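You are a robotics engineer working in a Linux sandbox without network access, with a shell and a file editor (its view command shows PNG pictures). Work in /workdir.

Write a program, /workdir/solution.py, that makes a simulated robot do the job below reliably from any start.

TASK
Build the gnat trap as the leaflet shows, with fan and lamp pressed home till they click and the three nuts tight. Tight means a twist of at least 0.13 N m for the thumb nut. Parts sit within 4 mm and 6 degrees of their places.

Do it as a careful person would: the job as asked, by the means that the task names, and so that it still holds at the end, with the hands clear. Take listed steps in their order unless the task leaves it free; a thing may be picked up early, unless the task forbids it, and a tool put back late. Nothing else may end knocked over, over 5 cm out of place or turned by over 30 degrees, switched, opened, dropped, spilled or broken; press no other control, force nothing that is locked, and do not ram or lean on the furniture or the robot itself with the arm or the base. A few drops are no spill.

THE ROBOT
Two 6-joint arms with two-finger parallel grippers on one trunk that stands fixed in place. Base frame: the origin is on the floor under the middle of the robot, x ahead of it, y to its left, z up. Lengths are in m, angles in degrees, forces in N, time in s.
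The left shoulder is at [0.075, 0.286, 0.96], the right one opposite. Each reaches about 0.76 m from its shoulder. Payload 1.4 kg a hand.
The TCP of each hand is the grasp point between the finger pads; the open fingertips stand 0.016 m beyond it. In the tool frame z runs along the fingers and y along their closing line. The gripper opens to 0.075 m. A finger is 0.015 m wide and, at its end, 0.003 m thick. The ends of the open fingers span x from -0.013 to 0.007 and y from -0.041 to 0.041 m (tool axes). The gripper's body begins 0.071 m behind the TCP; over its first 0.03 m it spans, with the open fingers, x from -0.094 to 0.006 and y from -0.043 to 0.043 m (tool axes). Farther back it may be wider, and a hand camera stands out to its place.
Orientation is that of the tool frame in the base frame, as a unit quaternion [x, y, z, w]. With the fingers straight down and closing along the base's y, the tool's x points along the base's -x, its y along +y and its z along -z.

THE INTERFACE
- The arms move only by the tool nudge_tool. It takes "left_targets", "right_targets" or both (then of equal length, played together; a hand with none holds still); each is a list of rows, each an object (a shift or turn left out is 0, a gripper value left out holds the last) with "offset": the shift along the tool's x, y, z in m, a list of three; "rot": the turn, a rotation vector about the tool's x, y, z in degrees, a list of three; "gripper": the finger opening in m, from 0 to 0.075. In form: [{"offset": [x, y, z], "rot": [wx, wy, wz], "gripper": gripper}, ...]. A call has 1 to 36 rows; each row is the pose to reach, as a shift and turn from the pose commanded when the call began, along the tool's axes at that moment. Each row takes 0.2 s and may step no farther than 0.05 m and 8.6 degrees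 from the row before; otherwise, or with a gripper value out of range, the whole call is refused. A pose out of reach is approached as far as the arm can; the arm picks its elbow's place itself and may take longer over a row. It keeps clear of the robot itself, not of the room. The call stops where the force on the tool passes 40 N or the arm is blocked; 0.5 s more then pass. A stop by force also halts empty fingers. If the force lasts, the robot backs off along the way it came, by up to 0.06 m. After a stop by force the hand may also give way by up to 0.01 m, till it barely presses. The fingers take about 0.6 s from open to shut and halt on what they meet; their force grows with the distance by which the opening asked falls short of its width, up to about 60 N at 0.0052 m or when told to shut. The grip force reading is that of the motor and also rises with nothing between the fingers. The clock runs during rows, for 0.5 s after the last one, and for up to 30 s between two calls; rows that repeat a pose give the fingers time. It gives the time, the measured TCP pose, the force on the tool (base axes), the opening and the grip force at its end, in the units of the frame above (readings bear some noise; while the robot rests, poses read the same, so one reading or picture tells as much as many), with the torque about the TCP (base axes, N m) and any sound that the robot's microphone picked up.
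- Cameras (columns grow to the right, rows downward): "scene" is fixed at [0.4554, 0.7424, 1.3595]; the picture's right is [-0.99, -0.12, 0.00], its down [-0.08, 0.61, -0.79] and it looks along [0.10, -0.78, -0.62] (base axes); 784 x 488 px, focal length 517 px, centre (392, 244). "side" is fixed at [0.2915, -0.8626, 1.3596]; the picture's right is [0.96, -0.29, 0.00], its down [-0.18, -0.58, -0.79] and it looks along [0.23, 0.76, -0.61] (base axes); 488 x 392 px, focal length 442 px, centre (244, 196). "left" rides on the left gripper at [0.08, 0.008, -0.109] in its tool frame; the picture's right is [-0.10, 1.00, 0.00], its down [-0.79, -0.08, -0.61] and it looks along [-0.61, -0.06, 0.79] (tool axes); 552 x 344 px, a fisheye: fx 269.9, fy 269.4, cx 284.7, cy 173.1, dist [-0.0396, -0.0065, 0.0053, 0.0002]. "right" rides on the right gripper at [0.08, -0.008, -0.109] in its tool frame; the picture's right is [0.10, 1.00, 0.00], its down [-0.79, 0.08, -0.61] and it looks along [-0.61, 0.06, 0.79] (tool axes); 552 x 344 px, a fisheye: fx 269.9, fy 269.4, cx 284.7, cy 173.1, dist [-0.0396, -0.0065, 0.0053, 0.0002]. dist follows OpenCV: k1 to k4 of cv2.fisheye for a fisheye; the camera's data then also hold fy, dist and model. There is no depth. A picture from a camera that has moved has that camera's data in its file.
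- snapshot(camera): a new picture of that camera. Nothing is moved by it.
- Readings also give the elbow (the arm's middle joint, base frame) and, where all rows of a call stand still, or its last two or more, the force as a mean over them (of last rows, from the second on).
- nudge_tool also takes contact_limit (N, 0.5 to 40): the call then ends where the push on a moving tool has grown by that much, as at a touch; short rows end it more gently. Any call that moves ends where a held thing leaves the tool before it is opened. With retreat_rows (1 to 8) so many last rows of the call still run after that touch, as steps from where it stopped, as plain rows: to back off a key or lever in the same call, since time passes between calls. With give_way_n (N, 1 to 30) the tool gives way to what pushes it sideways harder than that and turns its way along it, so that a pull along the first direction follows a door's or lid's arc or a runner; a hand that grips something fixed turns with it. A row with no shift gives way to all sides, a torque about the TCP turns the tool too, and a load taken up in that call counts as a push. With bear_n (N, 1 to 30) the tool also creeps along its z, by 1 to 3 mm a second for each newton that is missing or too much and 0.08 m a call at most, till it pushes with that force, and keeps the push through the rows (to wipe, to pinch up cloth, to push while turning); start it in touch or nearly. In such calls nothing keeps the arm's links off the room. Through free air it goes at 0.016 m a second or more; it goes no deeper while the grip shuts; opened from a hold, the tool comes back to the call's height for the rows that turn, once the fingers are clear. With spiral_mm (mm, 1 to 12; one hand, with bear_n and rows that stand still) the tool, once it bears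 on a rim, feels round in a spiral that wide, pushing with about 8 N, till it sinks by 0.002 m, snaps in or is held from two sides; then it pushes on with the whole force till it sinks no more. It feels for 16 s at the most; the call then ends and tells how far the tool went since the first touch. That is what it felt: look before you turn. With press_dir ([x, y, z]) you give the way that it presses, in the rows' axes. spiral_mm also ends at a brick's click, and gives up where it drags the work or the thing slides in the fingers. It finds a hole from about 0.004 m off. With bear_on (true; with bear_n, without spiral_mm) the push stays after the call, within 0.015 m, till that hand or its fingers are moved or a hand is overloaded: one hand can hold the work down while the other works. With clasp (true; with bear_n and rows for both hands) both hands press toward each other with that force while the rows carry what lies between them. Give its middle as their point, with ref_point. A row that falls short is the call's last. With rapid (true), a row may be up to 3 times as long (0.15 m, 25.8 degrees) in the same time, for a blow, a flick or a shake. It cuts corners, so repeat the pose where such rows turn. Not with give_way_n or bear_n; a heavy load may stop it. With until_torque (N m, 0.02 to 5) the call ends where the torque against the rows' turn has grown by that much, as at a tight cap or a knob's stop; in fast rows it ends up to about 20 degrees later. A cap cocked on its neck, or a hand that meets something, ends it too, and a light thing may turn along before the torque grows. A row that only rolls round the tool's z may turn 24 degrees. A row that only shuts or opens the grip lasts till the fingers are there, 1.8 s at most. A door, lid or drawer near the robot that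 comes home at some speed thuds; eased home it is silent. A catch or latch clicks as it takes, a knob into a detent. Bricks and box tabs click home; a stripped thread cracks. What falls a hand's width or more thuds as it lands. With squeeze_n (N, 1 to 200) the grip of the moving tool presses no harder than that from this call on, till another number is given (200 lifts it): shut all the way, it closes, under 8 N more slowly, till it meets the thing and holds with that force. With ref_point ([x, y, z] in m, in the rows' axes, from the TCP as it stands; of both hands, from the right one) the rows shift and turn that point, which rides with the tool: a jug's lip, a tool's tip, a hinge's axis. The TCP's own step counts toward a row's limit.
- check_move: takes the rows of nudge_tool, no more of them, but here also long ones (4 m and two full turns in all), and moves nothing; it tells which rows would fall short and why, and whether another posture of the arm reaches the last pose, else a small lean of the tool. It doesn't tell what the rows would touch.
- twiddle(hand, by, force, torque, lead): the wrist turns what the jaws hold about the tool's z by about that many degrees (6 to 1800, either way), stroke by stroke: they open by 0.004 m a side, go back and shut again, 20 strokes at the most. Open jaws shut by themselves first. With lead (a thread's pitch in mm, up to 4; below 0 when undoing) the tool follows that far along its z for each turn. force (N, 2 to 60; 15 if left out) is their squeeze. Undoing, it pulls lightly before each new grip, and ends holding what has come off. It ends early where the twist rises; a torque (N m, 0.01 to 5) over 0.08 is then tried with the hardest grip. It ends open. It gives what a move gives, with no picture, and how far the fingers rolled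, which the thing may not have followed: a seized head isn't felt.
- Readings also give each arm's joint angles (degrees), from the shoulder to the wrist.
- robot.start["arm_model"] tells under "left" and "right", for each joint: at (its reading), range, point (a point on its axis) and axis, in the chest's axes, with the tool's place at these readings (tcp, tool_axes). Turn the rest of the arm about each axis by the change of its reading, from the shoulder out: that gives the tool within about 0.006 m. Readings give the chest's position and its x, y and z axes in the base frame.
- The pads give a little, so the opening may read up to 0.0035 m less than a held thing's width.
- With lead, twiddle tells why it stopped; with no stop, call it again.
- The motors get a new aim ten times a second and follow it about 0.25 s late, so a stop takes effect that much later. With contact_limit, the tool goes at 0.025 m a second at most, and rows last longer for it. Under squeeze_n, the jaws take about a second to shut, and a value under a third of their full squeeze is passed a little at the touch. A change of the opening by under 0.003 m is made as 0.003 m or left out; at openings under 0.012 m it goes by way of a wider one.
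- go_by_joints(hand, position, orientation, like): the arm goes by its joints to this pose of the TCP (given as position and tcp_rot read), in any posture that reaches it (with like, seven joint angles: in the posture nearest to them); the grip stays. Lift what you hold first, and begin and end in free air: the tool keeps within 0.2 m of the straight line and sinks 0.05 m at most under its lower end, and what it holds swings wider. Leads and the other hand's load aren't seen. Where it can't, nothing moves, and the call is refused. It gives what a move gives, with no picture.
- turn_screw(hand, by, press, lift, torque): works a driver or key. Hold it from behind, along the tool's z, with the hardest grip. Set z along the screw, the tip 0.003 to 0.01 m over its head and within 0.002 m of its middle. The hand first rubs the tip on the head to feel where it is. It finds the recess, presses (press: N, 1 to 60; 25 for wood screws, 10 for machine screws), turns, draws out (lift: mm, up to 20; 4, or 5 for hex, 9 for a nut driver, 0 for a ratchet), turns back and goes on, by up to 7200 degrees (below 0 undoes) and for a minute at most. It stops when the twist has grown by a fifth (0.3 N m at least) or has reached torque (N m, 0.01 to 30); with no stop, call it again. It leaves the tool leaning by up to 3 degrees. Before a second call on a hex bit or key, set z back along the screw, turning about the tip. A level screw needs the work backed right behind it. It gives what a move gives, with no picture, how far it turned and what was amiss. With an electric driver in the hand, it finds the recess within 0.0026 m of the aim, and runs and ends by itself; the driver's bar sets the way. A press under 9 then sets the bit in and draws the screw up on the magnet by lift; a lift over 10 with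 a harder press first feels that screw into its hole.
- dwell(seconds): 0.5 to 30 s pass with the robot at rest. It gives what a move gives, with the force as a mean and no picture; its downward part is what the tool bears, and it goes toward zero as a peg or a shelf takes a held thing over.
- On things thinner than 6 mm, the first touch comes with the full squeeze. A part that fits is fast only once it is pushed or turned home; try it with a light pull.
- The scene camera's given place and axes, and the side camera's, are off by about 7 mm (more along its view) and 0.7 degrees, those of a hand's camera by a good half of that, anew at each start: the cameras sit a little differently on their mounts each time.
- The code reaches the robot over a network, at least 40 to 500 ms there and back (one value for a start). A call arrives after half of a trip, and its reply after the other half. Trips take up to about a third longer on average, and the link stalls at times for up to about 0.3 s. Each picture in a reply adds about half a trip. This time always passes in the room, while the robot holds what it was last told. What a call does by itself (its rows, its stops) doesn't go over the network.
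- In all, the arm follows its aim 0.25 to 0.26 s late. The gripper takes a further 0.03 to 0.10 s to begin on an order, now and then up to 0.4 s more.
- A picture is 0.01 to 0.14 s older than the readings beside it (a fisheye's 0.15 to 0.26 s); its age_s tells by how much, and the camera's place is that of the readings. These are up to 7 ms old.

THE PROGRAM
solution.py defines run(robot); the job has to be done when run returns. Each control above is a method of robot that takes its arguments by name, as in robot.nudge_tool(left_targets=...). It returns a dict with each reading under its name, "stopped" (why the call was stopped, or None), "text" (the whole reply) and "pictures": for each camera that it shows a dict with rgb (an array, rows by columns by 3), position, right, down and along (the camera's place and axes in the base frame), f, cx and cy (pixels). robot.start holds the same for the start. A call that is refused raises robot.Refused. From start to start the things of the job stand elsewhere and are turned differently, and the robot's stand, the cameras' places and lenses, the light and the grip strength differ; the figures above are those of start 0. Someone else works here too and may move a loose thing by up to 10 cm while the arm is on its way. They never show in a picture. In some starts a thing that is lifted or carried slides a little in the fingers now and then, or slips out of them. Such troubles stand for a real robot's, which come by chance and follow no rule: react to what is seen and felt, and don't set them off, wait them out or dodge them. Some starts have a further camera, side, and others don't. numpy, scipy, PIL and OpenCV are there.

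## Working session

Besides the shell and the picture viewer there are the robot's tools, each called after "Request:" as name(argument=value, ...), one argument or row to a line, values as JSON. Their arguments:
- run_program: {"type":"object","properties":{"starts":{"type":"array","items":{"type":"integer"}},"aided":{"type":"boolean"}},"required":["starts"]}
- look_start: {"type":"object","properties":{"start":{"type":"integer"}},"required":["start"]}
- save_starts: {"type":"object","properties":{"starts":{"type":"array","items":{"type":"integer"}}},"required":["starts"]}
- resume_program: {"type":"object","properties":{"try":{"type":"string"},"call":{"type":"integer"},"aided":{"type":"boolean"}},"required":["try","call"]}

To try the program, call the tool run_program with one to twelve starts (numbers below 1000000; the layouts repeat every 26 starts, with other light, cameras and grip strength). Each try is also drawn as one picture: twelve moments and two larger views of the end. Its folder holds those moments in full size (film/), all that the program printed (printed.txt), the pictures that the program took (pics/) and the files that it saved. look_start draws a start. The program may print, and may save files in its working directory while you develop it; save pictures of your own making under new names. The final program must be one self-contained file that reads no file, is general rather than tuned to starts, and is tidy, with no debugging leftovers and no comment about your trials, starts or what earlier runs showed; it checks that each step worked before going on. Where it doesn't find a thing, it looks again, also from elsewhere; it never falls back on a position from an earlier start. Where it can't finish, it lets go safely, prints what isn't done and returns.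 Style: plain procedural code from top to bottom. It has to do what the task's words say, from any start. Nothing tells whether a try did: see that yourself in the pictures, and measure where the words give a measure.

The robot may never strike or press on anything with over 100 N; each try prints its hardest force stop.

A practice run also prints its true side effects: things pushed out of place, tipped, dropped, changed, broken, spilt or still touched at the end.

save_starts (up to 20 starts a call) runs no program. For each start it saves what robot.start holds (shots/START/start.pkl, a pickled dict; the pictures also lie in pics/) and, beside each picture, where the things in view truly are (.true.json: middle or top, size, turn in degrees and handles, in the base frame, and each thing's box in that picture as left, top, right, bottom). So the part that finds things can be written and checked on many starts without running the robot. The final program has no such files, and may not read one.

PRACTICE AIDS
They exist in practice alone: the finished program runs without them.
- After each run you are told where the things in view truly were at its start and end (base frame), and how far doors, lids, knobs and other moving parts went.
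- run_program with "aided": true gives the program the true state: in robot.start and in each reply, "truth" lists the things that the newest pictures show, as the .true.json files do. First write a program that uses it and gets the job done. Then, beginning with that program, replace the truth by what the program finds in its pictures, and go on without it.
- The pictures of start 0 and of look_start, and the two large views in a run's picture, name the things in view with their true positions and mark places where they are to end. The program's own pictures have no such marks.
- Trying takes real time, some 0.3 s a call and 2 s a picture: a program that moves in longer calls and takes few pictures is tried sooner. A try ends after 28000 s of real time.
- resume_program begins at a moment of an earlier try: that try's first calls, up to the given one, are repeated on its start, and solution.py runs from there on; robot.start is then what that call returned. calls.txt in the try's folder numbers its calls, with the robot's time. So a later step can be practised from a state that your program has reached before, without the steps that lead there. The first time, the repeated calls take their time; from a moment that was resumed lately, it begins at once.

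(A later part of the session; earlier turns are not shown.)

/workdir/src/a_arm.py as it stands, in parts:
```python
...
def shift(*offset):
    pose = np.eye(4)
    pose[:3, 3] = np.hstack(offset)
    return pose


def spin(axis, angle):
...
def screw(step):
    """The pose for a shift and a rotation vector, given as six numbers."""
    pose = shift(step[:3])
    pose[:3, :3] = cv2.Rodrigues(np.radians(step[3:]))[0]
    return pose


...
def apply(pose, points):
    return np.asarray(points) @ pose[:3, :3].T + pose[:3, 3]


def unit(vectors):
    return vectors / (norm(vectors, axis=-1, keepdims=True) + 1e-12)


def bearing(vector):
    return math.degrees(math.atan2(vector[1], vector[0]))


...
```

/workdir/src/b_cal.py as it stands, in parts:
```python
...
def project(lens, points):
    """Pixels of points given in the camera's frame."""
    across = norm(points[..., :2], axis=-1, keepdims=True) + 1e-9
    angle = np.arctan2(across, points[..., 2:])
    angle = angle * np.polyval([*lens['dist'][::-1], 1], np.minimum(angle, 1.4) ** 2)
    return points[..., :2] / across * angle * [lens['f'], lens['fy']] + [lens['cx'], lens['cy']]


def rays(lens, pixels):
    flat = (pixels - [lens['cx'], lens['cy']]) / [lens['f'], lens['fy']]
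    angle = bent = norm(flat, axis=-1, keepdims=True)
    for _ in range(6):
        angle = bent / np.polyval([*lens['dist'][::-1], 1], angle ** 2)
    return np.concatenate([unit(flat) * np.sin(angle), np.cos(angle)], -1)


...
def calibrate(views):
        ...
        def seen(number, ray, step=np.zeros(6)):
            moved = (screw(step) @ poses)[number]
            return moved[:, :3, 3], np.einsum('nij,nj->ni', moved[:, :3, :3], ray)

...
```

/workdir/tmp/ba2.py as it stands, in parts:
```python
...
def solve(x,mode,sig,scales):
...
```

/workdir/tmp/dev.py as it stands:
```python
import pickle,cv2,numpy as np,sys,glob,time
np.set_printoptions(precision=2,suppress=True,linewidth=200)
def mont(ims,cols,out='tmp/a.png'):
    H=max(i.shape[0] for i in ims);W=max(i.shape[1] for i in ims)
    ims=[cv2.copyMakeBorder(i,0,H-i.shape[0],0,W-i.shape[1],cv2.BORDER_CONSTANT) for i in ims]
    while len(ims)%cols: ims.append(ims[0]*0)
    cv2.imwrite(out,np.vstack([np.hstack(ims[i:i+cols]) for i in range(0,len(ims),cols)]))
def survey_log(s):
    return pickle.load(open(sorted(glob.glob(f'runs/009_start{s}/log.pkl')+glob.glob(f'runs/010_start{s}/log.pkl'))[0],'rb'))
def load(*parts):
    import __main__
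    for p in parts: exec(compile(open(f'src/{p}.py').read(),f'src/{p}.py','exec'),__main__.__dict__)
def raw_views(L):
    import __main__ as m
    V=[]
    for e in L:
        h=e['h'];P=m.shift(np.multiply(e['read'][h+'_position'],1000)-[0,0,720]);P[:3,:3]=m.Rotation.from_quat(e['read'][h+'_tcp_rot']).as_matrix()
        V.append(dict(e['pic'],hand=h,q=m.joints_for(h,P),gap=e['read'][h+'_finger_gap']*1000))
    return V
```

View /workdir/tmp/a.png

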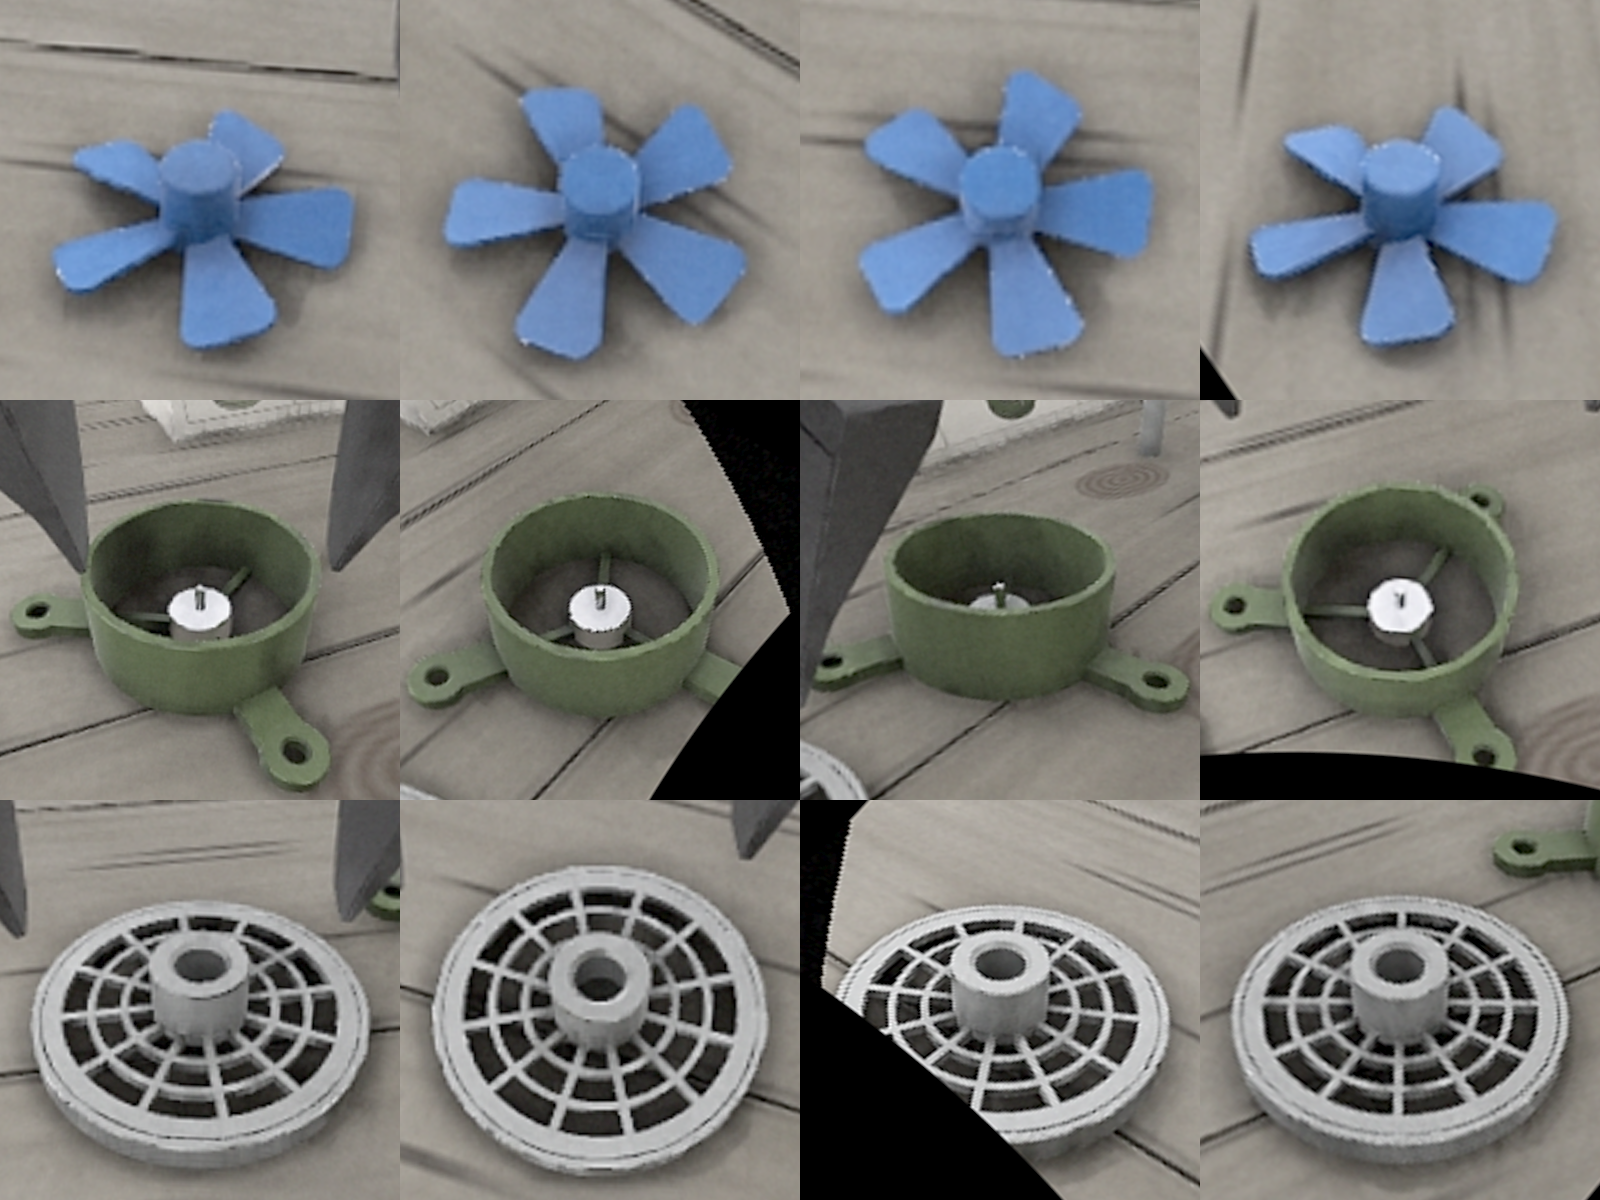

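```bash
cd /workdir; cat > src/c_shapes.py <<'E'
# ------------------------------------------------------------------------------- shapes

UP = np.array([0.0, 0, 1])
ROD_RING, ROD_TOP = 64, 175
WOOD, GREEN, GREY, BLACK, YELLOW, ORANGE, BLUE, VIOLET, GRASS, UNSEEN = range(10)


def steps(low, high, step):
    return np.linspace(low, high, max(2, math.ceil((high - low) / step) + 1))


def circle(radius, step):
    """Directions round the z axis that lie about a step apart at this radius."""
    angle = np.linspace(0, 2 * math.pi, max(6, int(2 * math.pi * radius / step)), endpoint=False)
    return np.c_[np.cos(angle), np.sin(angle), 0 * angle]


def lattice(xs, ys, zs):
    return np.stack(np.meshgrid(xs, ys, zs, indexing='ij'), -1).reshape(-1, 3).astype(float)


def shape(tubes=(), boxes=(), hulls=(), lines=(), fold=0):
    """A solid that stands on its origin and repeats after a turn by fold (0: any turn).

    A tube is (distance from the axis, inner radius, outer radius, bottom, top, colour, whether
    its edges show); off the axis there are three of it. A box is (xs, ys, zs, colour).
    """
    tubes = np.array([(*apply(spin(Z, angle), [ring, 0, 0])[:2], *rest) for ring, *rest in tubes
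                      for angle in ((0, 120, 240) if ring else (0,))]).reshape(-1, 8)
    skin, hulls, lines = [np.zeros((0, 4))], list(hulls), list(lines)
    for x, y, inner, outer, bottom, top, colour, _ in tubes:
        for radius in steps(inner, outer, 6):
            for z in steps(bottom, top, 4) if radius == outer or 0 < inner == radius else (bottom, top):
                skin.append(np.insert(circle(radius, 5) * radius + [x, y, z], 3, colour, axis=1))
    for *sides, colour in boxes:
        hulls.append(lattice(*sides))
        skin.append(np.insert(lattice(*[steps(*side, 6) for side in sides]), 3, colour, axis=1))
        lines += [(a, b) for a in hulls[-1] for b in hulls[-1] if (a == b).sum() == 2 and (a < b).any()]
    skin = np.vstack(skin)
    return {'tubes': tubes, 'lines': np.array(lines, float), 'fold': fold,
            'skin': skin[:, :3], 'paint': skin[:, 3].astype(int),
            'corners': np.vstack([skin[:, :3]] + hulls),
            'hulls': [np.unique(ConvexHull(hull).equations.round(6), axis=0) for hull in hulls]}


def path(*points):
    return list(zip(points, points[1:]))


BLADE = path((11, -4.5, 3), (29, -7.5, 1.5), (31.5, -5, 2.5), (31.5, 5, 7.5), (29, 7.5, 8.5), (11, 4.5, 7))
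SHAPES = {
    'base': shape([(0, 0, 82, 0, 22.4, GREEN, 1), (0, 42.5, 45.6, 22.4, 30, GREEN, 1),
                   (ROD_RING, 0, 3, 22.4, ROD_TOP, UNSEEN, 1)], fold=120),
    'roof': shape([(0, 0, 88, 0, 4, GREEN, 1), (0, 0, 30, 4, 9, GREEN, 0),
                   (0, 0, 10, 13, 27, BLACK, 1), (0, 0, 11.7, 27, 33, BLACK, 1),
                   (ROD_RING, 0, 3.3, 0, 4, UNSEEN, 1)], fold=120),
    'duct': shape([(0, 38, 41, 0, 34, GREEN, 1), (0, 0, 11.6, 0, 11, UNSEEN, 1),
                   (0, 0, 1.5, 11, 20, UNSEEN, 0), (ROD_RING, 3.6, 10, 0, 6, GREEN, 1),
                   (49, 0, 8, 0, 6, GREEN, 0)], fold=120),
    'rack': shape([], [((-52, 52), (-75, 75), (0, 10), ORANGE)], fold=180),
    'block': shape([(0, 0, 7, 0, 20, UNSEEN, 1)], [((-25, 25), (-30, 30), (0, 20), ORANGE)], fold=180),
    'grid': shape([(0, 37.8, 46, 0, 9, GREY, 1), (0, 6.9, 13, 9, 24, GREY, 1),
                   (0, 13, 37.8, 7, 9, UNSEEN, 0)]),
    'cup': shape([(0, 38, 41, 0, 40, GREY, 1), (0, 13.2, 16.6, 4, 10.5, GREY, 1),
                  (0, 0, 38, 0, 4, GREY, 0)]),
    'rotor': shape([(0, 0, 8, 0, 20, BLUE, 1), (0, 8, 32, 0, 1, BLUE, 0), (0, 8, 32, 0, 10, UNSEEN, 0)],
                   lines=[apply(spin(Z, 72 * i), line) for i in range(5) for line in BLADE], fold=72),
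    'lamp': shape([(0, 0, 10, 21, 47, VIOLET, 1), (0, 0, 11, 13, 21, UNSEEN, 1),
                   (0, 0, 6, 0, 13, YELLOW, 1)]),
    'lure': shape([(0, 0, 12.5, 0, 24, YELLOW, 1)]),
    'nut': shape([(0, 3.3, 11, 0, 12, YELLOW, 1)]),
    'long': shape([(0, 3.4, 8, 0, 88, BLACK, 1)]),
    'short': shape([(0, 3.4, 8, 0, 44, GREY, 1)]),
}
SHAPES['rotor']['tubes'] = SHAPES['rotor']['tubes'][:1]

# A finger, from its pad outward; its sections are (far edge, thickness, z).
SECTIONS = [(-4, 2.6, 16), (-21, 5.1, 0), (-35, 7.7, -14), (-55, 16, -32), (-92, 22, -46), (-92, 24, -58)]
FINGER = shape(hulls=[np.vstack([lattice((x, 6.5), (0, y), [z]) for x, y, z in SECTIONS[i:j]])
                      for i, j in ((0, 2), (1, 3), (2, 4), (3, 6))],
               lines=path((6, 2.9, 12), (6, 5.1, 0), (6, 7.7, -14), (6, 21, -45))
               + path((-6, 0.6, 14), (-21, 0.9, 0), (-40, 2.4, -20)))
PALM = shape(hulls=[lattice((-92, 7), (-40, 40), (-60, -52)), lattice((-94, 7), (-45, 45), (-84, -60)),
                    np.vstack([circle(31, 24) * 31 + [-44, 0, z] for z in (-80, -197)]),
                    lattice((-15, 20), (-8, 8), (-126, -114))])
STALK = shape(hulls=[lattice((20, 80), (-12, 12), (-126, -114)), lattice((72, 104), (-22, 22), (-136, -104))])


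def hand_bodies(pose, gap):
    finger = shift(0, gap / 2, 0)
    return [(FINGER, pose @ finger), (FINGER, pose @ np.diag([1, -1, 1, 1]) @ finger),
            (PALM, pose), (STALK, pose)]


def distance(solid, points):
    """How far each point lies outside the solid, at least."""
    tubes = solid['tubes']
    radial = norm(points[:, None, :2] - tubes[:, :2], axis=2)
    across = np.maximum(radial - tubes[:, 3], np.where(tubes[:, 2] > 0, tubes[:, 2] - radial, -99))
    along = np.maximum(tubes[:, 4] - points[:, 2:], points[:, 2:] - tubes[:, 5])
    faces = [(planes[:, :3] @ points.T + planes[:, 3:]).max(0) for planes in solid['hulls']]
    return np.vstack([np.maximum(across, along).T] + faces).min(0)


def blocked(solid, points, eye, margin):
    """Whether the solid, grown by the margin, lies between each point and the eye."""
    way = eye - points + 1e-9
    x, y, inner, outer, bottom, top = solid['tubes'].T[:6, :, None]
    ends = (np.array([bottom - margin, top + margin]) - points[:, Z]) / way[:, Z]
    enter, leave = ends.min(0).clip(0, 1), ends.max(0).clip(0, 1)
    x, y = points[:, X] - x, points[:, Y] - y
    nearest = -(x * way[:, X] + y * way[:, Y]) / (way[:, :2] ** 2).sum(1)
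    radial = [np.hypot(x + at * way[:, X], y + at * way[:, Y])
              for at in (enter, leave, nearest.clip(enter, leave))]
    hit = ((enter < leave) & (radial[2] < outer + margin)
           & (np.maximum(*radial[:2]) > inner - margin)).any(0)
    for planes in solid['hulls']:
        rate = planes[:, :3] @ way.T + 1e-12
        at = (margin - planes[:, 3:] - planes[:, :3] @ points.T) / rate
        hit |= np.where(rate < 0, at, 0).max(0).clip(0) < np.where(rate > 0, at, 1).min(0).clip(max=1)
    return hit


def hidden(bodies, points, eye, margin):
    hit = np.zeros(len(points), bool)
    for solid, pose in bodies:
        hit |= blocked(solid, apply(inv(pose), points), apply(inv(pose), eye), margin)
    return hit


def outline(solid, eye):
    """Points on the edges that show from the eye, with their tangents and outward directions."""
    edges = []
    for x, y, inner, outer, bottom, top, *_ in solid['tubes'][solid['tubes'][:, 7] > 0]:
        step = norm(eye - [x, y, (bottom + top) / 2]) / 90
        for radius, sign in ((outer, 1), (inner, -1))[:1 + (inner > 0)]:
            radial = circle(radius, step)
            edges += [(radial * radius + [x, y, z], np.cross(UP, radial), sign * radial + up * UP)
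                      for z, up in ((bottom, -1), (top, 1))]
        away = norm(eye[:2] - [x, y])
        for side in (-1, 1) if away > outer and top - bottom > 7 else ():
            radial = spin(Z, bearing(eye[:2] - [x, y]) + side * math.degrees(math.acos(outer / away)))[:3, X]
            heights = steps(bottom + 1.5, top - 1.5, step ** 2 * 90 / away)
            edges.append((radial * outer + [x, y, 0] + np.outer(heights, UP), UP, radial))
    for a, b in solid['lines']:
        count = math.ceil(norm(b - a) / norm(eye - a) * 70)
        edges.append((a + np.outer(np.arange(count) + 0.5, b - a) / count, unit(b - a), 0))
    return [np.vstack(column) for column in zip(*[np.broadcast_arrays(*edge) for edge in edges])]


E
cat > src/d_see.py <<'E'
# ------------------------------------------------------------------------------- fitting shapes to pictures

RANDOM = np.random.default_rng(0)


def sample(image, pixels, method=cv2.INTER_LINEAR, outside=0):
    """The image's values at pixels of any array shape."""
    flat = pixels.reshape(-1, 2).astype(np.float32)
    padded = np.pad(flat, ((0, 1024 - len(flat) % 1024), (0, 0))).reshape(-1, 1024, 2)
    values = cv2.remap(image, padded, None, method, borderValue=outside)
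    return values.reshape(-1, *image.shape[2:])[:len(flat)].reshape(pixels.shape[:-1] + image.shape[2:])


def prepare(view, margin):
    """Adds to a picture its colour gradients and the mask of what its own hand leaves free."""
    height, width = view['rgb'].shape[:2]
    ray = rays(view, np.dstack(np.meshgrid(np.arange(1, width, 3), np.arange(1, height, 3))))
    covered = hidden(view['own'], apply(view['pose'], ray.reshape(-1, 3) * 400), view['pose'][:3, 3], margin)
    free = ~covered.reshape(ray.shape[:2]) & (ray[..., Z] > 0.53)
    view['free'] = np.pad(free.repeat(3, 0).repeat(3, 1)[2:height - 2, 2:width - 2], 2).astype(np.uint8)
    smooth = cv2.GaussianBlur(np.sqrt(view['rgb'] + np.float32(20)), (0, 0), 0.6)
    view['slopes'] = [cv2.Scharr(smooth, -1, dx, 1 - dx, scale=1 / 32) for dx in (1, 0)]


def contrast(view, pixels, normals):
    """How strongly the picture changes along the normals, and not across them."""
    gx, gy = [sample(slope, pixels, cv2.INTER_CUBIC) for slope in view['slopes']]
    nx, ny = normals[..., :1], normals[..., 1:]
    return norm(gx * nx + gy * ny, axis=-1) - 0.5 * norm(gy * nx - gx * ny, axis=-1)


def in_picture(view, points):
    seen = apply(inv(view['pose']), points)
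    pixels = project(view, seen)
    return pixels, (sample(view['free'], pixels, cv2.INTER_NEAREST) > 0) & (seen[..., Z] > 0)


def visible_edges(view, solid, pose, others):
    """The solid's edge points that the view shows, as pixels with their normals, with how far
    they move for a small move of the solid, and how far for a swelling of it."""
    eye = view['pose'][:3, 3]
    points, tangents, outward = outline(solid, apply(inv(pose), eye))
    placed = apply(pose, points)
    shown = in_picture(view, placed)[1] & ~blocked(solid, points, apply(inv(pose), eye), -0.1)
    shown[shown] = ~hidden(others, placed[shown], eye, 0.8)
    points, tangents, outward = points[shown], tangents[shown], outward[shown]
    to_camera = inv(view['pose']) @ pose
    pixels = project(view, apply(to_camera, points))
    rate = np.stack([project(view, apply(to_camera, points + step)) - pixels
                     for step in np.eye(3) * 0.01], -1) / 0.01
    normals = unit(np.einsum('nij,nj->ni', rate, tangents))[:, ::-1] * [-1, 1]
    motion = np.concatenate([rate, np.radians(np.cross(points[:, None], rate))], -1)
    swell = np.einsum('ni,nij,nj->n', normals, rate, outward) / norm(rate[:, 0], axis=1)
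    return pixels, normals, motion, swell


def fit(solid, pose, spread, views, others):
    """Fits a solid to the edges in the views, given the covariance of its pose about its own axes.

    Gives the information matrix and vector of the measured move, the share of edge points that
    found an edge, and their number.
    """
    def edges(move):
        return [(view, *visible_edges(view, solid, pose @ screw(move), others)) for view in views]

    move, seen = np.zeros(6), edges(np.zeros(6))
    count = sum(len(pixels) for _, pixels, *_ in seen)
    if count < 10:
        return np.zeros((6, 6)), move, 0, 0
    values, vectors = np.linalg.eigh(spread)
    root, best = vectors * np.sqrt(values.clip(0)), np.zeros(6)
    doubt = max(np.abs(motion @ root).max(initial=0) for *_, motion, _ in seen)
    for width in [width for width in (1.3, 0.5, 0.2) if width * doubt > 0.7]:
        trials = np.vstack([best, best + width * RANDOM.normal(size=(500, 6))])
        scores, every = [], slice(None, None, math.ceil(count / 130))
        for view, pixels, normals, motion, _ in seen:
            moved = pixels[every] + np.tensordot(trials @ root.T, motion[every], (1, 2))
            scores.append(np.tanh(contrast(view, moved, normals[every]).clip(0) / 0.35))
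        best = trials[np.argmax(min(count, 60) * np.hstack(scores).mean(1) - 0.4 * (trials ** 2).sum(1))]
        move = root @ best
    offsets = np.arange(-2.5, 2.6, 0.25)
    for width in (1.5, 1, 0.7):
        rows, misses, strengths = [], [], []
        for view, pixels, normals, motion, swell in edges(move) if move.any() else seen:
            profile = contrast(view, pixels[:, None] + offsets[:, None] * normals[:, None], normals[:, None])
            left, middle, right = profile[:, :-2], profile[:, 1:-1], profile[:, 2:]
            peaks = np.tanh(middle / 0.35) * ((middle > left) & (middle >= right) & (middle > 0.05))
            peak = np.arange(len(pixels)), (peaks / (1 + (offsets[1:-1] / width) ** 2)).argmax(1)
            vertex = (left - right) / np.minimum(left + right - 2 * middle, -1e-9) / 2
            misses.append(offsets[1:-1][peak[1]] + 0.25 * vertex[peak].clip(-1, 1))
            rows.append(np.c_[np.einsum('ni,nij->nj', normals, motion), swell])
            strengths.append(peaks[peak])
        rows, misses, strengths = np.vstack(rows), np.hstack(misses), np.hstack(strengths)
        left_over = misses
        for _ in range(3):
            weights = strengths / (1 + (left_over / width) ** 2) ** 2
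            weighted = rows.T * weights / (0.45 ** 2 * max(1, weights.sum() / 25 / len(views)))
            matrix, vector = weighted @ rows, weighted @ (misses + rows[:, :6] @ move)
            swelling = matrix[6] / (matrix[6, 6] + 0.4 ** -2)
            matrix, vector = matrix - np.outer(swelling, matrix[6]), vector - swelling * vector[6]
            better = spread @ np.linalg.solve(np.eye(6) + matrix[:6, :6] @ spread, vector[:6])
            swollen = (vector[6] - matrix[6, :6] @ better) * 0.4 ** 2
            left_over = misses - rows @ np.r_[better - move, swollen]
        move = better
    support = np.sum((strengths > 0.3) & (np.abs(left_over) < 0.9)) / max(1, len(misses))
    return matrix[:6, :6], vector[:6], support, len(misses)


E
cat > tmp/t2.py <<'E'
import sys;sys.path.insert(0,'tmp')
from dev import *
load('a_arm','b_cal','c_shapes','d_see')
for s in (0,3):
    V,x,C,T=pickle.load(open(f'tmp/cal{s}.pkl','rb'))
    ims=[]
    for v in V:
        h=v['hand'];e=x[:31] if h=='left' else x[31:];H=v['pose']@inv(CAMERA[h]@screw(e[19:25]))
        v['own']=hand_bodies(H,75)[:3];t=time.time();prepare(v,1);
    print(time.time()-t)
    for v in (V[0],V[12]):
        im=v['rgb'][:,:,::-1].copy();im[v['free']==0]=im[v['free']==0]//2+[0,0,60];ims.append(im)
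    mont(ims,2,f'tmp/{"ab"[s>0]}.png')
mont([cv2.imread('tmp/a.png'),cv2.imread('tmp/b.png')],1)
print({k:len(s['skin']) for k,s in SHAPES.items()})
E
python3 tmp/t2.py
```

```text
0.01452493667602539
0.01718759536743164
{'base': 3145, 'roof': 2261, 'duct': 1470, 'rack': 1482, 'block': 622, 'grid': 1042, 'cup': 1572, 'rotor': 680, 'lamp': 230, 'lure': 149, 'nut': 92, 'long': 368, 'short': 192}
```

View /workdir/tmp/a.png

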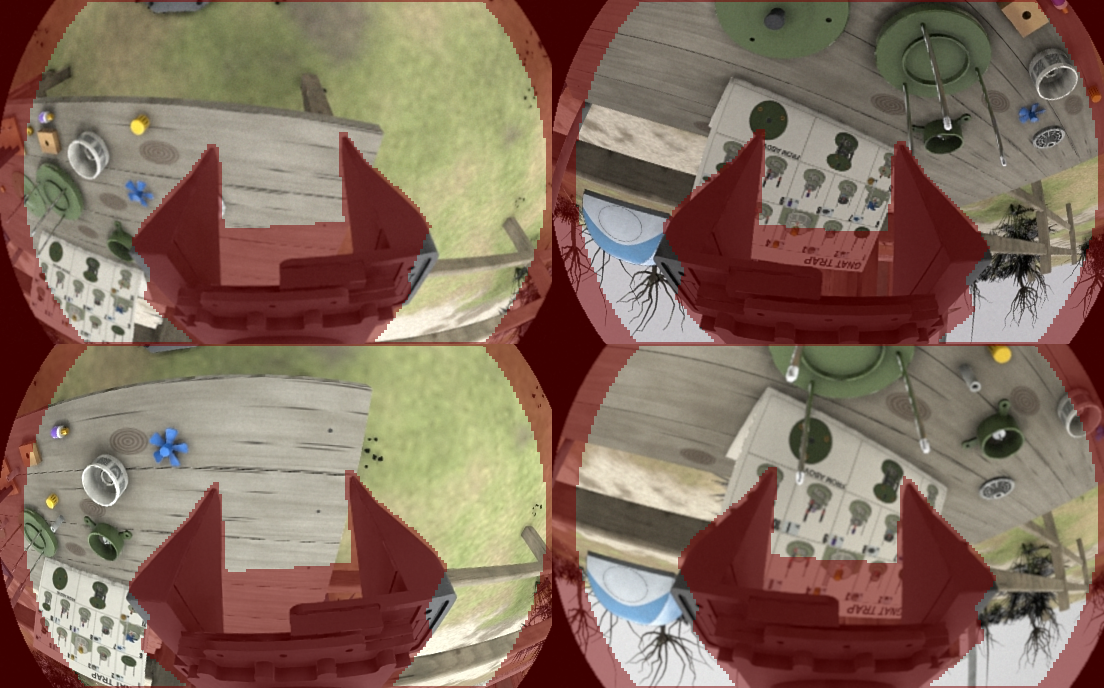

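```bash
cd /workdir; ls; ls src tmp runs; cat src/a_arm.py src/b_cal.py
```

```text
lib
pics
runs
shots
solution.py
src
start0
tmp
runs:
003_start7
004_start0
005_start12
006_start12
007_start12
008_start12
009_start0
009_start1
009_start10
009_start11
009_start2
009_start3
009_start4
009_start5
009_start6
009_start7
009_start8
009_start9

src:
a_arm.py
b_cal.py
c_shapes.py
d_see.py

tmp:
a.png
b.png
ba.py
ba2.py
boxfit.py
cal0.pkl
cal1.pkl
cal10.pkl
cal11.pkl
cal2.pkl
cal3.pkl
cal4.pkl
cal5.pkl
cal6.pkl
cal7.pkl
cal8.pkl
cal9.pkl
cams.pkl
dev.py
e.py
feas.py
g.pkl
g2.pkl
geo.py
geo1.py
geo2.py
geo3.py
hand.py
kfit.py
kin0.py
m.pkl
mask_left.png
mask_right.png
meas.py
mont.py
ortho.py
rect.py
sheet.py
sheet0.png
sheet12.png
sheet18.png
sheet24.png
sheet6.png
t.py
t2.py
truth.py
zoom.py
"""Builds the gnat trap as its leaflet shows.

Lengths are in mm and angles in degrees. The world frame is the robot's base frame with z
counted from the table top; a pose is a 4 x 4 matrix.
"""
import math

import cv2
import numpy as np
from numpy.linalg import inv, norm
from scipy.spatial import ConvexHull
from scipy.spatial.transform import Rotation

# ------------------------------------------------------------------------------- geometry

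X, Y, Z = range(3)


def shift(*offset):
    pose = np.eye(4)
    pose[:3, 3] = np.hstack(offset)
    return pose


def spin(axis, angle):
    pose = np.eye(4)
    i, j = (axis + 1) % 3, (axis + 2) % 3
    pose[i, i] = pose[j, j] = math.cos(math.radians(angle))
    pose[j, i] = math.sin(math.radians(angle))
    pose[i, j] = -pose[j, i]
    return pose


def screw(step):
    """The pose for a shift and a rotation vector, given as six numbers."""
    pose = shift(step[:3])
    pose[:3, :3] = cv2.Rodrigues(np.radians(step[3:]))[0]
    return pose


def unscrew(pose):
    return np.r_[pose[:3, 3], Rotation.from_matrix(pose[:3, :3]).as_rotvec(degrees=True)]


def apply(pose, points):
    return np.asarray(points) @ pose[:3, :3].T + pose[:3, 3]


def unit(vectors):
    return vectors / (norm(vectors, axis=-1, keepdims=True) + 1e-12)


def bearing(vector):
    return math.degrees(math.atan2(vector[1], vector[0]))


def pointing(heading, pitch, roll=0):
    """Tool axes with the fingers raised by pitch from straight down, toward the heading."""
    return spin(Z, heading) @ spin(Y, -pitch) @ spin(X, roll) @ spin(Y, 180)


def between(start, end, step=20, turn=5):
    """Poses along the straight way from start to end, without the start."""
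    way = unscrew(inv(start) @ end)
    count = max(1, math.ceil(max(norm(way[:3]) / step, norm(way[3:]) / turn)))
    return [start @ screw(way * (i + 1) / count) for i in range(count)]


# ------------------------------------------------------------------------------- the arms

TABLE = 720
SIDE = {'left': 1, 'right': -1}
OTHER = {'left': 'right', 'right': 'left'}
SHOULDER = {hand: np.array([60, 300 * side, 960 - TABLE]) for hand, side in SIDE.items()}
LINKS = np.array([[20, 0, 0], [0, 0, 264], [245, 0, 60], [0, 0, -74], [-44, 0, -166.3]])
LOWEST = np.array([-148, -88, 14, -88, 2, -118])
HIGHEST = np.array([173, 118, 175, 88, 178, 118])


def chain(hand, q, stretch=(0, 0, 0)):
    """Poses of the shoulder, elbow, wrist pitch joint, wrist centre and tool."""
    side = SIDE[hand]
    turns = [spin(Z, -side * q[0]), spin(Y, q[1]), spin(Y, q[2] - 90), spin(Y, q[3] - 90),
             spin(X, side * (q[4] - 90)) @ spin(Z, side * q[5])]
    poses = [shift(SHOULDER[hand])]
    for turn, link, more in zip(turns, LINKS, (0, *stretch, 0)):
        poses.append(poses[-1] @ turn @ shift(link * (1 + more)))
    return poses[1:-1] + [poses[-1] @ spin(Y, 180)]


def joints_for(hand, pose):
    """Joint angles for a tool pose; the elbow's is negative where the pose is too far."""
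    side = SIDE[hand]
    wrist = apply(pose, LINKS[4]) - SHOULDER[hand]
    swing = bearing(wrist)
    axes = spin(Z, -swing) @ pose @ spin(Y, 180)
    tilt = math.atan2(axes[0, 2], axes[2, 2])
    out = math.hypot(*wrist[:2]) - 20 + 74 * math.sin(tilt)
    up = wrist[2] + 74 * math.cos(tilt)
    span, upper, fore = math.hypot(out, up), 264, math.hypot(245, 60)
    bend = math.acos(max(-1, min(1, (span ** 2 - upper ** 2 - fore ** 2) / (2 * upper * fore))))
    lean = math.atan2(out, up) - math.atan2(fore * math.sin(bend), upper + fore * math.cos(bend))
    elbow = bend + math.atan2(60, 245) - max(0, span - upper - fore) / 100
    return np.degrees([-side * math.radians(swing), lean, elbow, tilt + math.pi - lean - elbow,
                       math.pi / 2 - side * math.asin(max(-1, min(1, axes[1, 2]))),
                       side * math.atan2(axes[1, 0], axes[1, 1])])


def slack(q):
    """Degrees left to the nearest joint limit; the elbow counts a third."""
    return min(((q - LOWEST) / [1, 1, 3, 1, 1, 1]).min(), (HIGHEST - q).min())


# ------------------------------------------------------------------------------- true hand poses

# An arm's errors: joint offsets, joint flex under weight, the shoulder's pose, link lengths,
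# the camera's mount, and the joints' play, which changes with every move.
OFFSET, FLEX, STAND, STRETCH = slice(0, 6), slice(6, 10), slice(10, 16), slice(16, 19)
MOUNT, PLAY, ERRORS = slice(19, 25), slice(25, 31), 31
ERROR_SPREAD = np.r_[[2] * 6, 0.1, 0.15, 0.4, 0.4, 5, 5, 8, 0.8, 0.8, 0.1, 0.002, 0.002, 0.002,
                     3, 3, 3, 0.5, 0.5, 0.5, [0.12] * 6]
CAMERA = {hand: shift(79.7, 8 * side, -108.9) @ spin(Z, 5.6 * side) @ spin(Y, -37.72)
          @ spin(Z, 90) for hand, side in SIDE.items()}


def true_hand(hand, q, errors):
    """The tool's true pose at these joint readings."""
    *joints, tool = chain(hand, q)
    masses = [(1.4, (joints[0] + joints[1])[:3, 3] / 2), (1, (joints[1] + joints[2])[:3, 3] / 2),
              (0.5, joints[2][:3, 3]), (0.4, joints[3][:3, 3]), (0.7, apply(tool, [-35, 0, -110]))]
    axes = [joints[0][:3, Y]] * 3 + [joints[3][:3, X] * SIDE[hand]]
    q = q + errors[OFFSET] + errors[PLAY]
    for i, (joint, axis, first) in enumerate(zip(joints, axes, (0, 1, 3, 4))):
        lever = sum(mass * (place - joint[:3, 3]) for mass, place in masses[first:])
        q[i + 1] += errors[FLEX][i] * (lever[X] * axis[Y] - lever[Y] * axis[X]) / 100
    stand = shift(SHOULDER[hand]) @ screw(errors[STAND]) @ shift(-SHOULDER[hand])
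    return stand @ chain(hand, q, errors[STRETCH])[-1]


def true_camera(hand, q, errors):
    return true_hand(hand, q, errors) @ CAMERA[hand] @ screw(errors[MOUNT])


def sensitivity(place, hand, q, errors):
    """How the hand or camera moves in the world for a unit of each error."""
    back = inv(place(hand, q, errors))
    return np.array([unscrew(place(hand, q, errors + step) @ back)
                     for step in np.eye(ERRORS) * 1e-5]).T / 1e-5


def project(lens, points):
    """Pixels of points given in the camera's frame."""
    across = norm(points[..., :2], axis=-1, keepdims=True) + 1e-9
    angle = np.arctan2(across, points[..., 2:])
    angle = angle * np.polyval([*lens['dist'][::-1], 1], np.minimum(angle, 1.4) ** 2)
    return points[..., :2] / across * angle * [lens['f'], lens['fy']] + [lens['cx'], lens['cy']]


def rays(lens, pixels):
    flat = (pixels - [lens['cx'], lens['cy']]) / [lens['f'], lens['fy']]
    angle = bent = norm(flat, axis=-1, keepdims=True)
    for _ in range(6):
        angle = bent / np.polyval([*lens['dist'][::-1], 1], angle ** 2)
    return np.concatenate([unit(flat) * np.sin(angle), np.cos(angle)], -1)


def features(view, pixels):
    """Rays and looks of the features in a picture that is resampled at these pixels."""
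    pixels = pixels.astype(np.float32)
    grey = cv2.remap(view['rgb'].mean(2), pixels, None, cv2.INTER_CUBIC)
    grey = cv2.GaussianBlur(grey, (0, 0), 0.7) - cv2.GaussianBlur(grey, (0, 0), 8)
    grey = 128 + 50 * grey / np.sqrt(cv2.GaussianBlur(grey ** 2, (0, 0), 8) + 4)
    sift = cv2.SIFT_create(1500, contrastThreshold=0.005, enable_precise_upscale=True)
    points, looks = sift.detectAndCompute(grey.clip(0, 255).astype(np.uint8),
                                          cv2.remap(view['free'], pixels, None, cv2.INTER_NEAREST))
    spots = cv2.remap(pixels, np.float32([[point.pt for point in points]]), None, cv2.INTER_LINEAR)
    return rays(view, spots[0].astype(float)), np.sqrt(looks / looks.sum(1, keepdims=True))


def table_grid(step, height=0):
    along, across = np.arange(220, 860, step), np.arange(-750, 750, step)
    return np.dstack(np.broadcast_arrays(along[:, None], across, height))


def feature_matches(views):
    """For all matched features: the two views' numbers and the two rays."""
    matches = []
    for flatten in (False, True):
        found = []
        for i, view in enumerate(views):
            if flatten:
                table = apply(inv(view['pose']), table_grid(1.25))
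                pixels = np.where(norm(table, axis=2, keepdims=True) < 520, project(view, table), -9)
            else:
                pixels = np.dstack(np.indices(view['free'].shape)[::-1])
            ray, looks = features(view, pixels)
            for j, (other_ray, other_looks) in enumerate(found):
                unlike = 1 - looks @ other_looks.T
                best = unlike.argmin(1)
                first, second = np.partition(unlike, 1, axis=1)[:, :2].T
                good = (unlike.argmin(0)[best] == np.arange(len(best))) & (first < 0.6 * second)
                matches += [(i, j, a, b) for a, b in zip(ray[good], other_ray[best[good]])]
            found.append((ray, looks))
    return [np.array(column) for column in zip(*matches)]


def mismatch(eye_a, ray_a, eye_b, ray_b):
    """In pixels: by how much two rays miss each other, and how far they meet off the table."""
    normal_a, normal_b = np.cross(eye_a - eye_b, ray_a), np.cross(eye_a - eye_b, ray_b)
    miss = (normal_a * ray_b).sum(1) / np.sqrt((normal_a ** 2 + normal_b ** 2).sum(1))
    down_a, down_b = np.maximum(-ray_a[:, 2:], 0.05), np.maximum(-ray_b[:, 2:], 0.05)
    apart = eye_a + ray_a * eye_a[:, 2:] / down_a - eye_b - ray_b * eye_b[:, 2:] / down_b
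    along = (apart * unit(np.cross(normal_a, [0, 0, 1]))).sum(1)
    off = along / np.hypot(eye_a[:, 2:] / down_a ** 2, eye_b[:, 2:] / down_b ** 2)[:, 0]
    return 270 * np.r_[miss, np.where(np.minimum(down_a, down_b)[:, 0] > 0.4, off, 1)]


def calibrate(views):
    """Finds both arms' errors from features seen in several views, and each view's pose.

    Gives the errors, their covariance and the number of matches that agree.
    """
    first, second, ray_a, ray_b = feature_matches(views)
    spread = np.r_[ERROR_SPREAD, ERROR_SPREAD, np.tile(ERROR_SPREAD[PLAY], len(views))]
    slots = [np.r_[np.arange(PLAY.start) + ERRORS * (view['hand'] == 'right'),
                   np.arange(6) + 2 * ERRORS + 6 * i] for i, view in enumerate(views)]
    errors, rows = np.zeros(len(spread)), np.arange(2 * len(first))
    for turn, width in enumerate(np.r_[np.geomspace(25, 0.6, 18), [0.6] * 6]):
        if turn % 6 == 0:
            effect = np.zeros((len(views), 6, len(spread)))
            for view, slot, block in zip(views, slots, effect):
                block[:, slot] = sensitivity(true_camera, view['hand'], view['q'], errors[slot])
        for view, slot in zip(views, slots):
            view['pose'] = true_camera(view['hand'], view['q'], errors[slot])
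        poses = np.array([view['pose'] for view in views])

        def seen(number, ray, step=np.zeros(6)):
            moved = (screw(step) @ poses)[number]
            return moved[:, :3, 3], np.einsum('nij,nj->ni', moved[:, :3, :3], ray)

        a, b = seen(first, ray_a), seen(second, ray_b)
        miss = mismatch(*a, *b)
        slope = np.zeros((len(rows), len(views), 6))
        for k, step in enumerate(np.eye(6) * 1e-4):
            slope[rows, np.tile(first, 2), k] = mismatch(*seen(first, ray_a, step), *b) - miss
            slope[rows, np.tile(second, 2), k] = mismatch(*a, *seen(second, ray_b, step)) - miss
        weight = 1 / (1 + (miss / width) ** 2) ** 2
        weight[len(first):] *= weight[:len(first)] * 0.5
        slope = slope.reshape(len(rows), -1) / 1e-4
        weighted, flat = slope.T * weight / (0.3 + width ** 2), effect.reshape(-1, len(spread))
        covariance = inv(flat.T @ (weighted @ slope) @ flat + np.diag(spread ** -2.0))
        errors -= covariance @ (flat.T @ (weighted @ miss) + errors / spread ** 2)
    global DBG; DBG = errors, miss, weight
    return errors[:2 * ERRORS], covariance[:2 * ERRORS, :2 * ERRORS], (weight > 0.3).sum()
```

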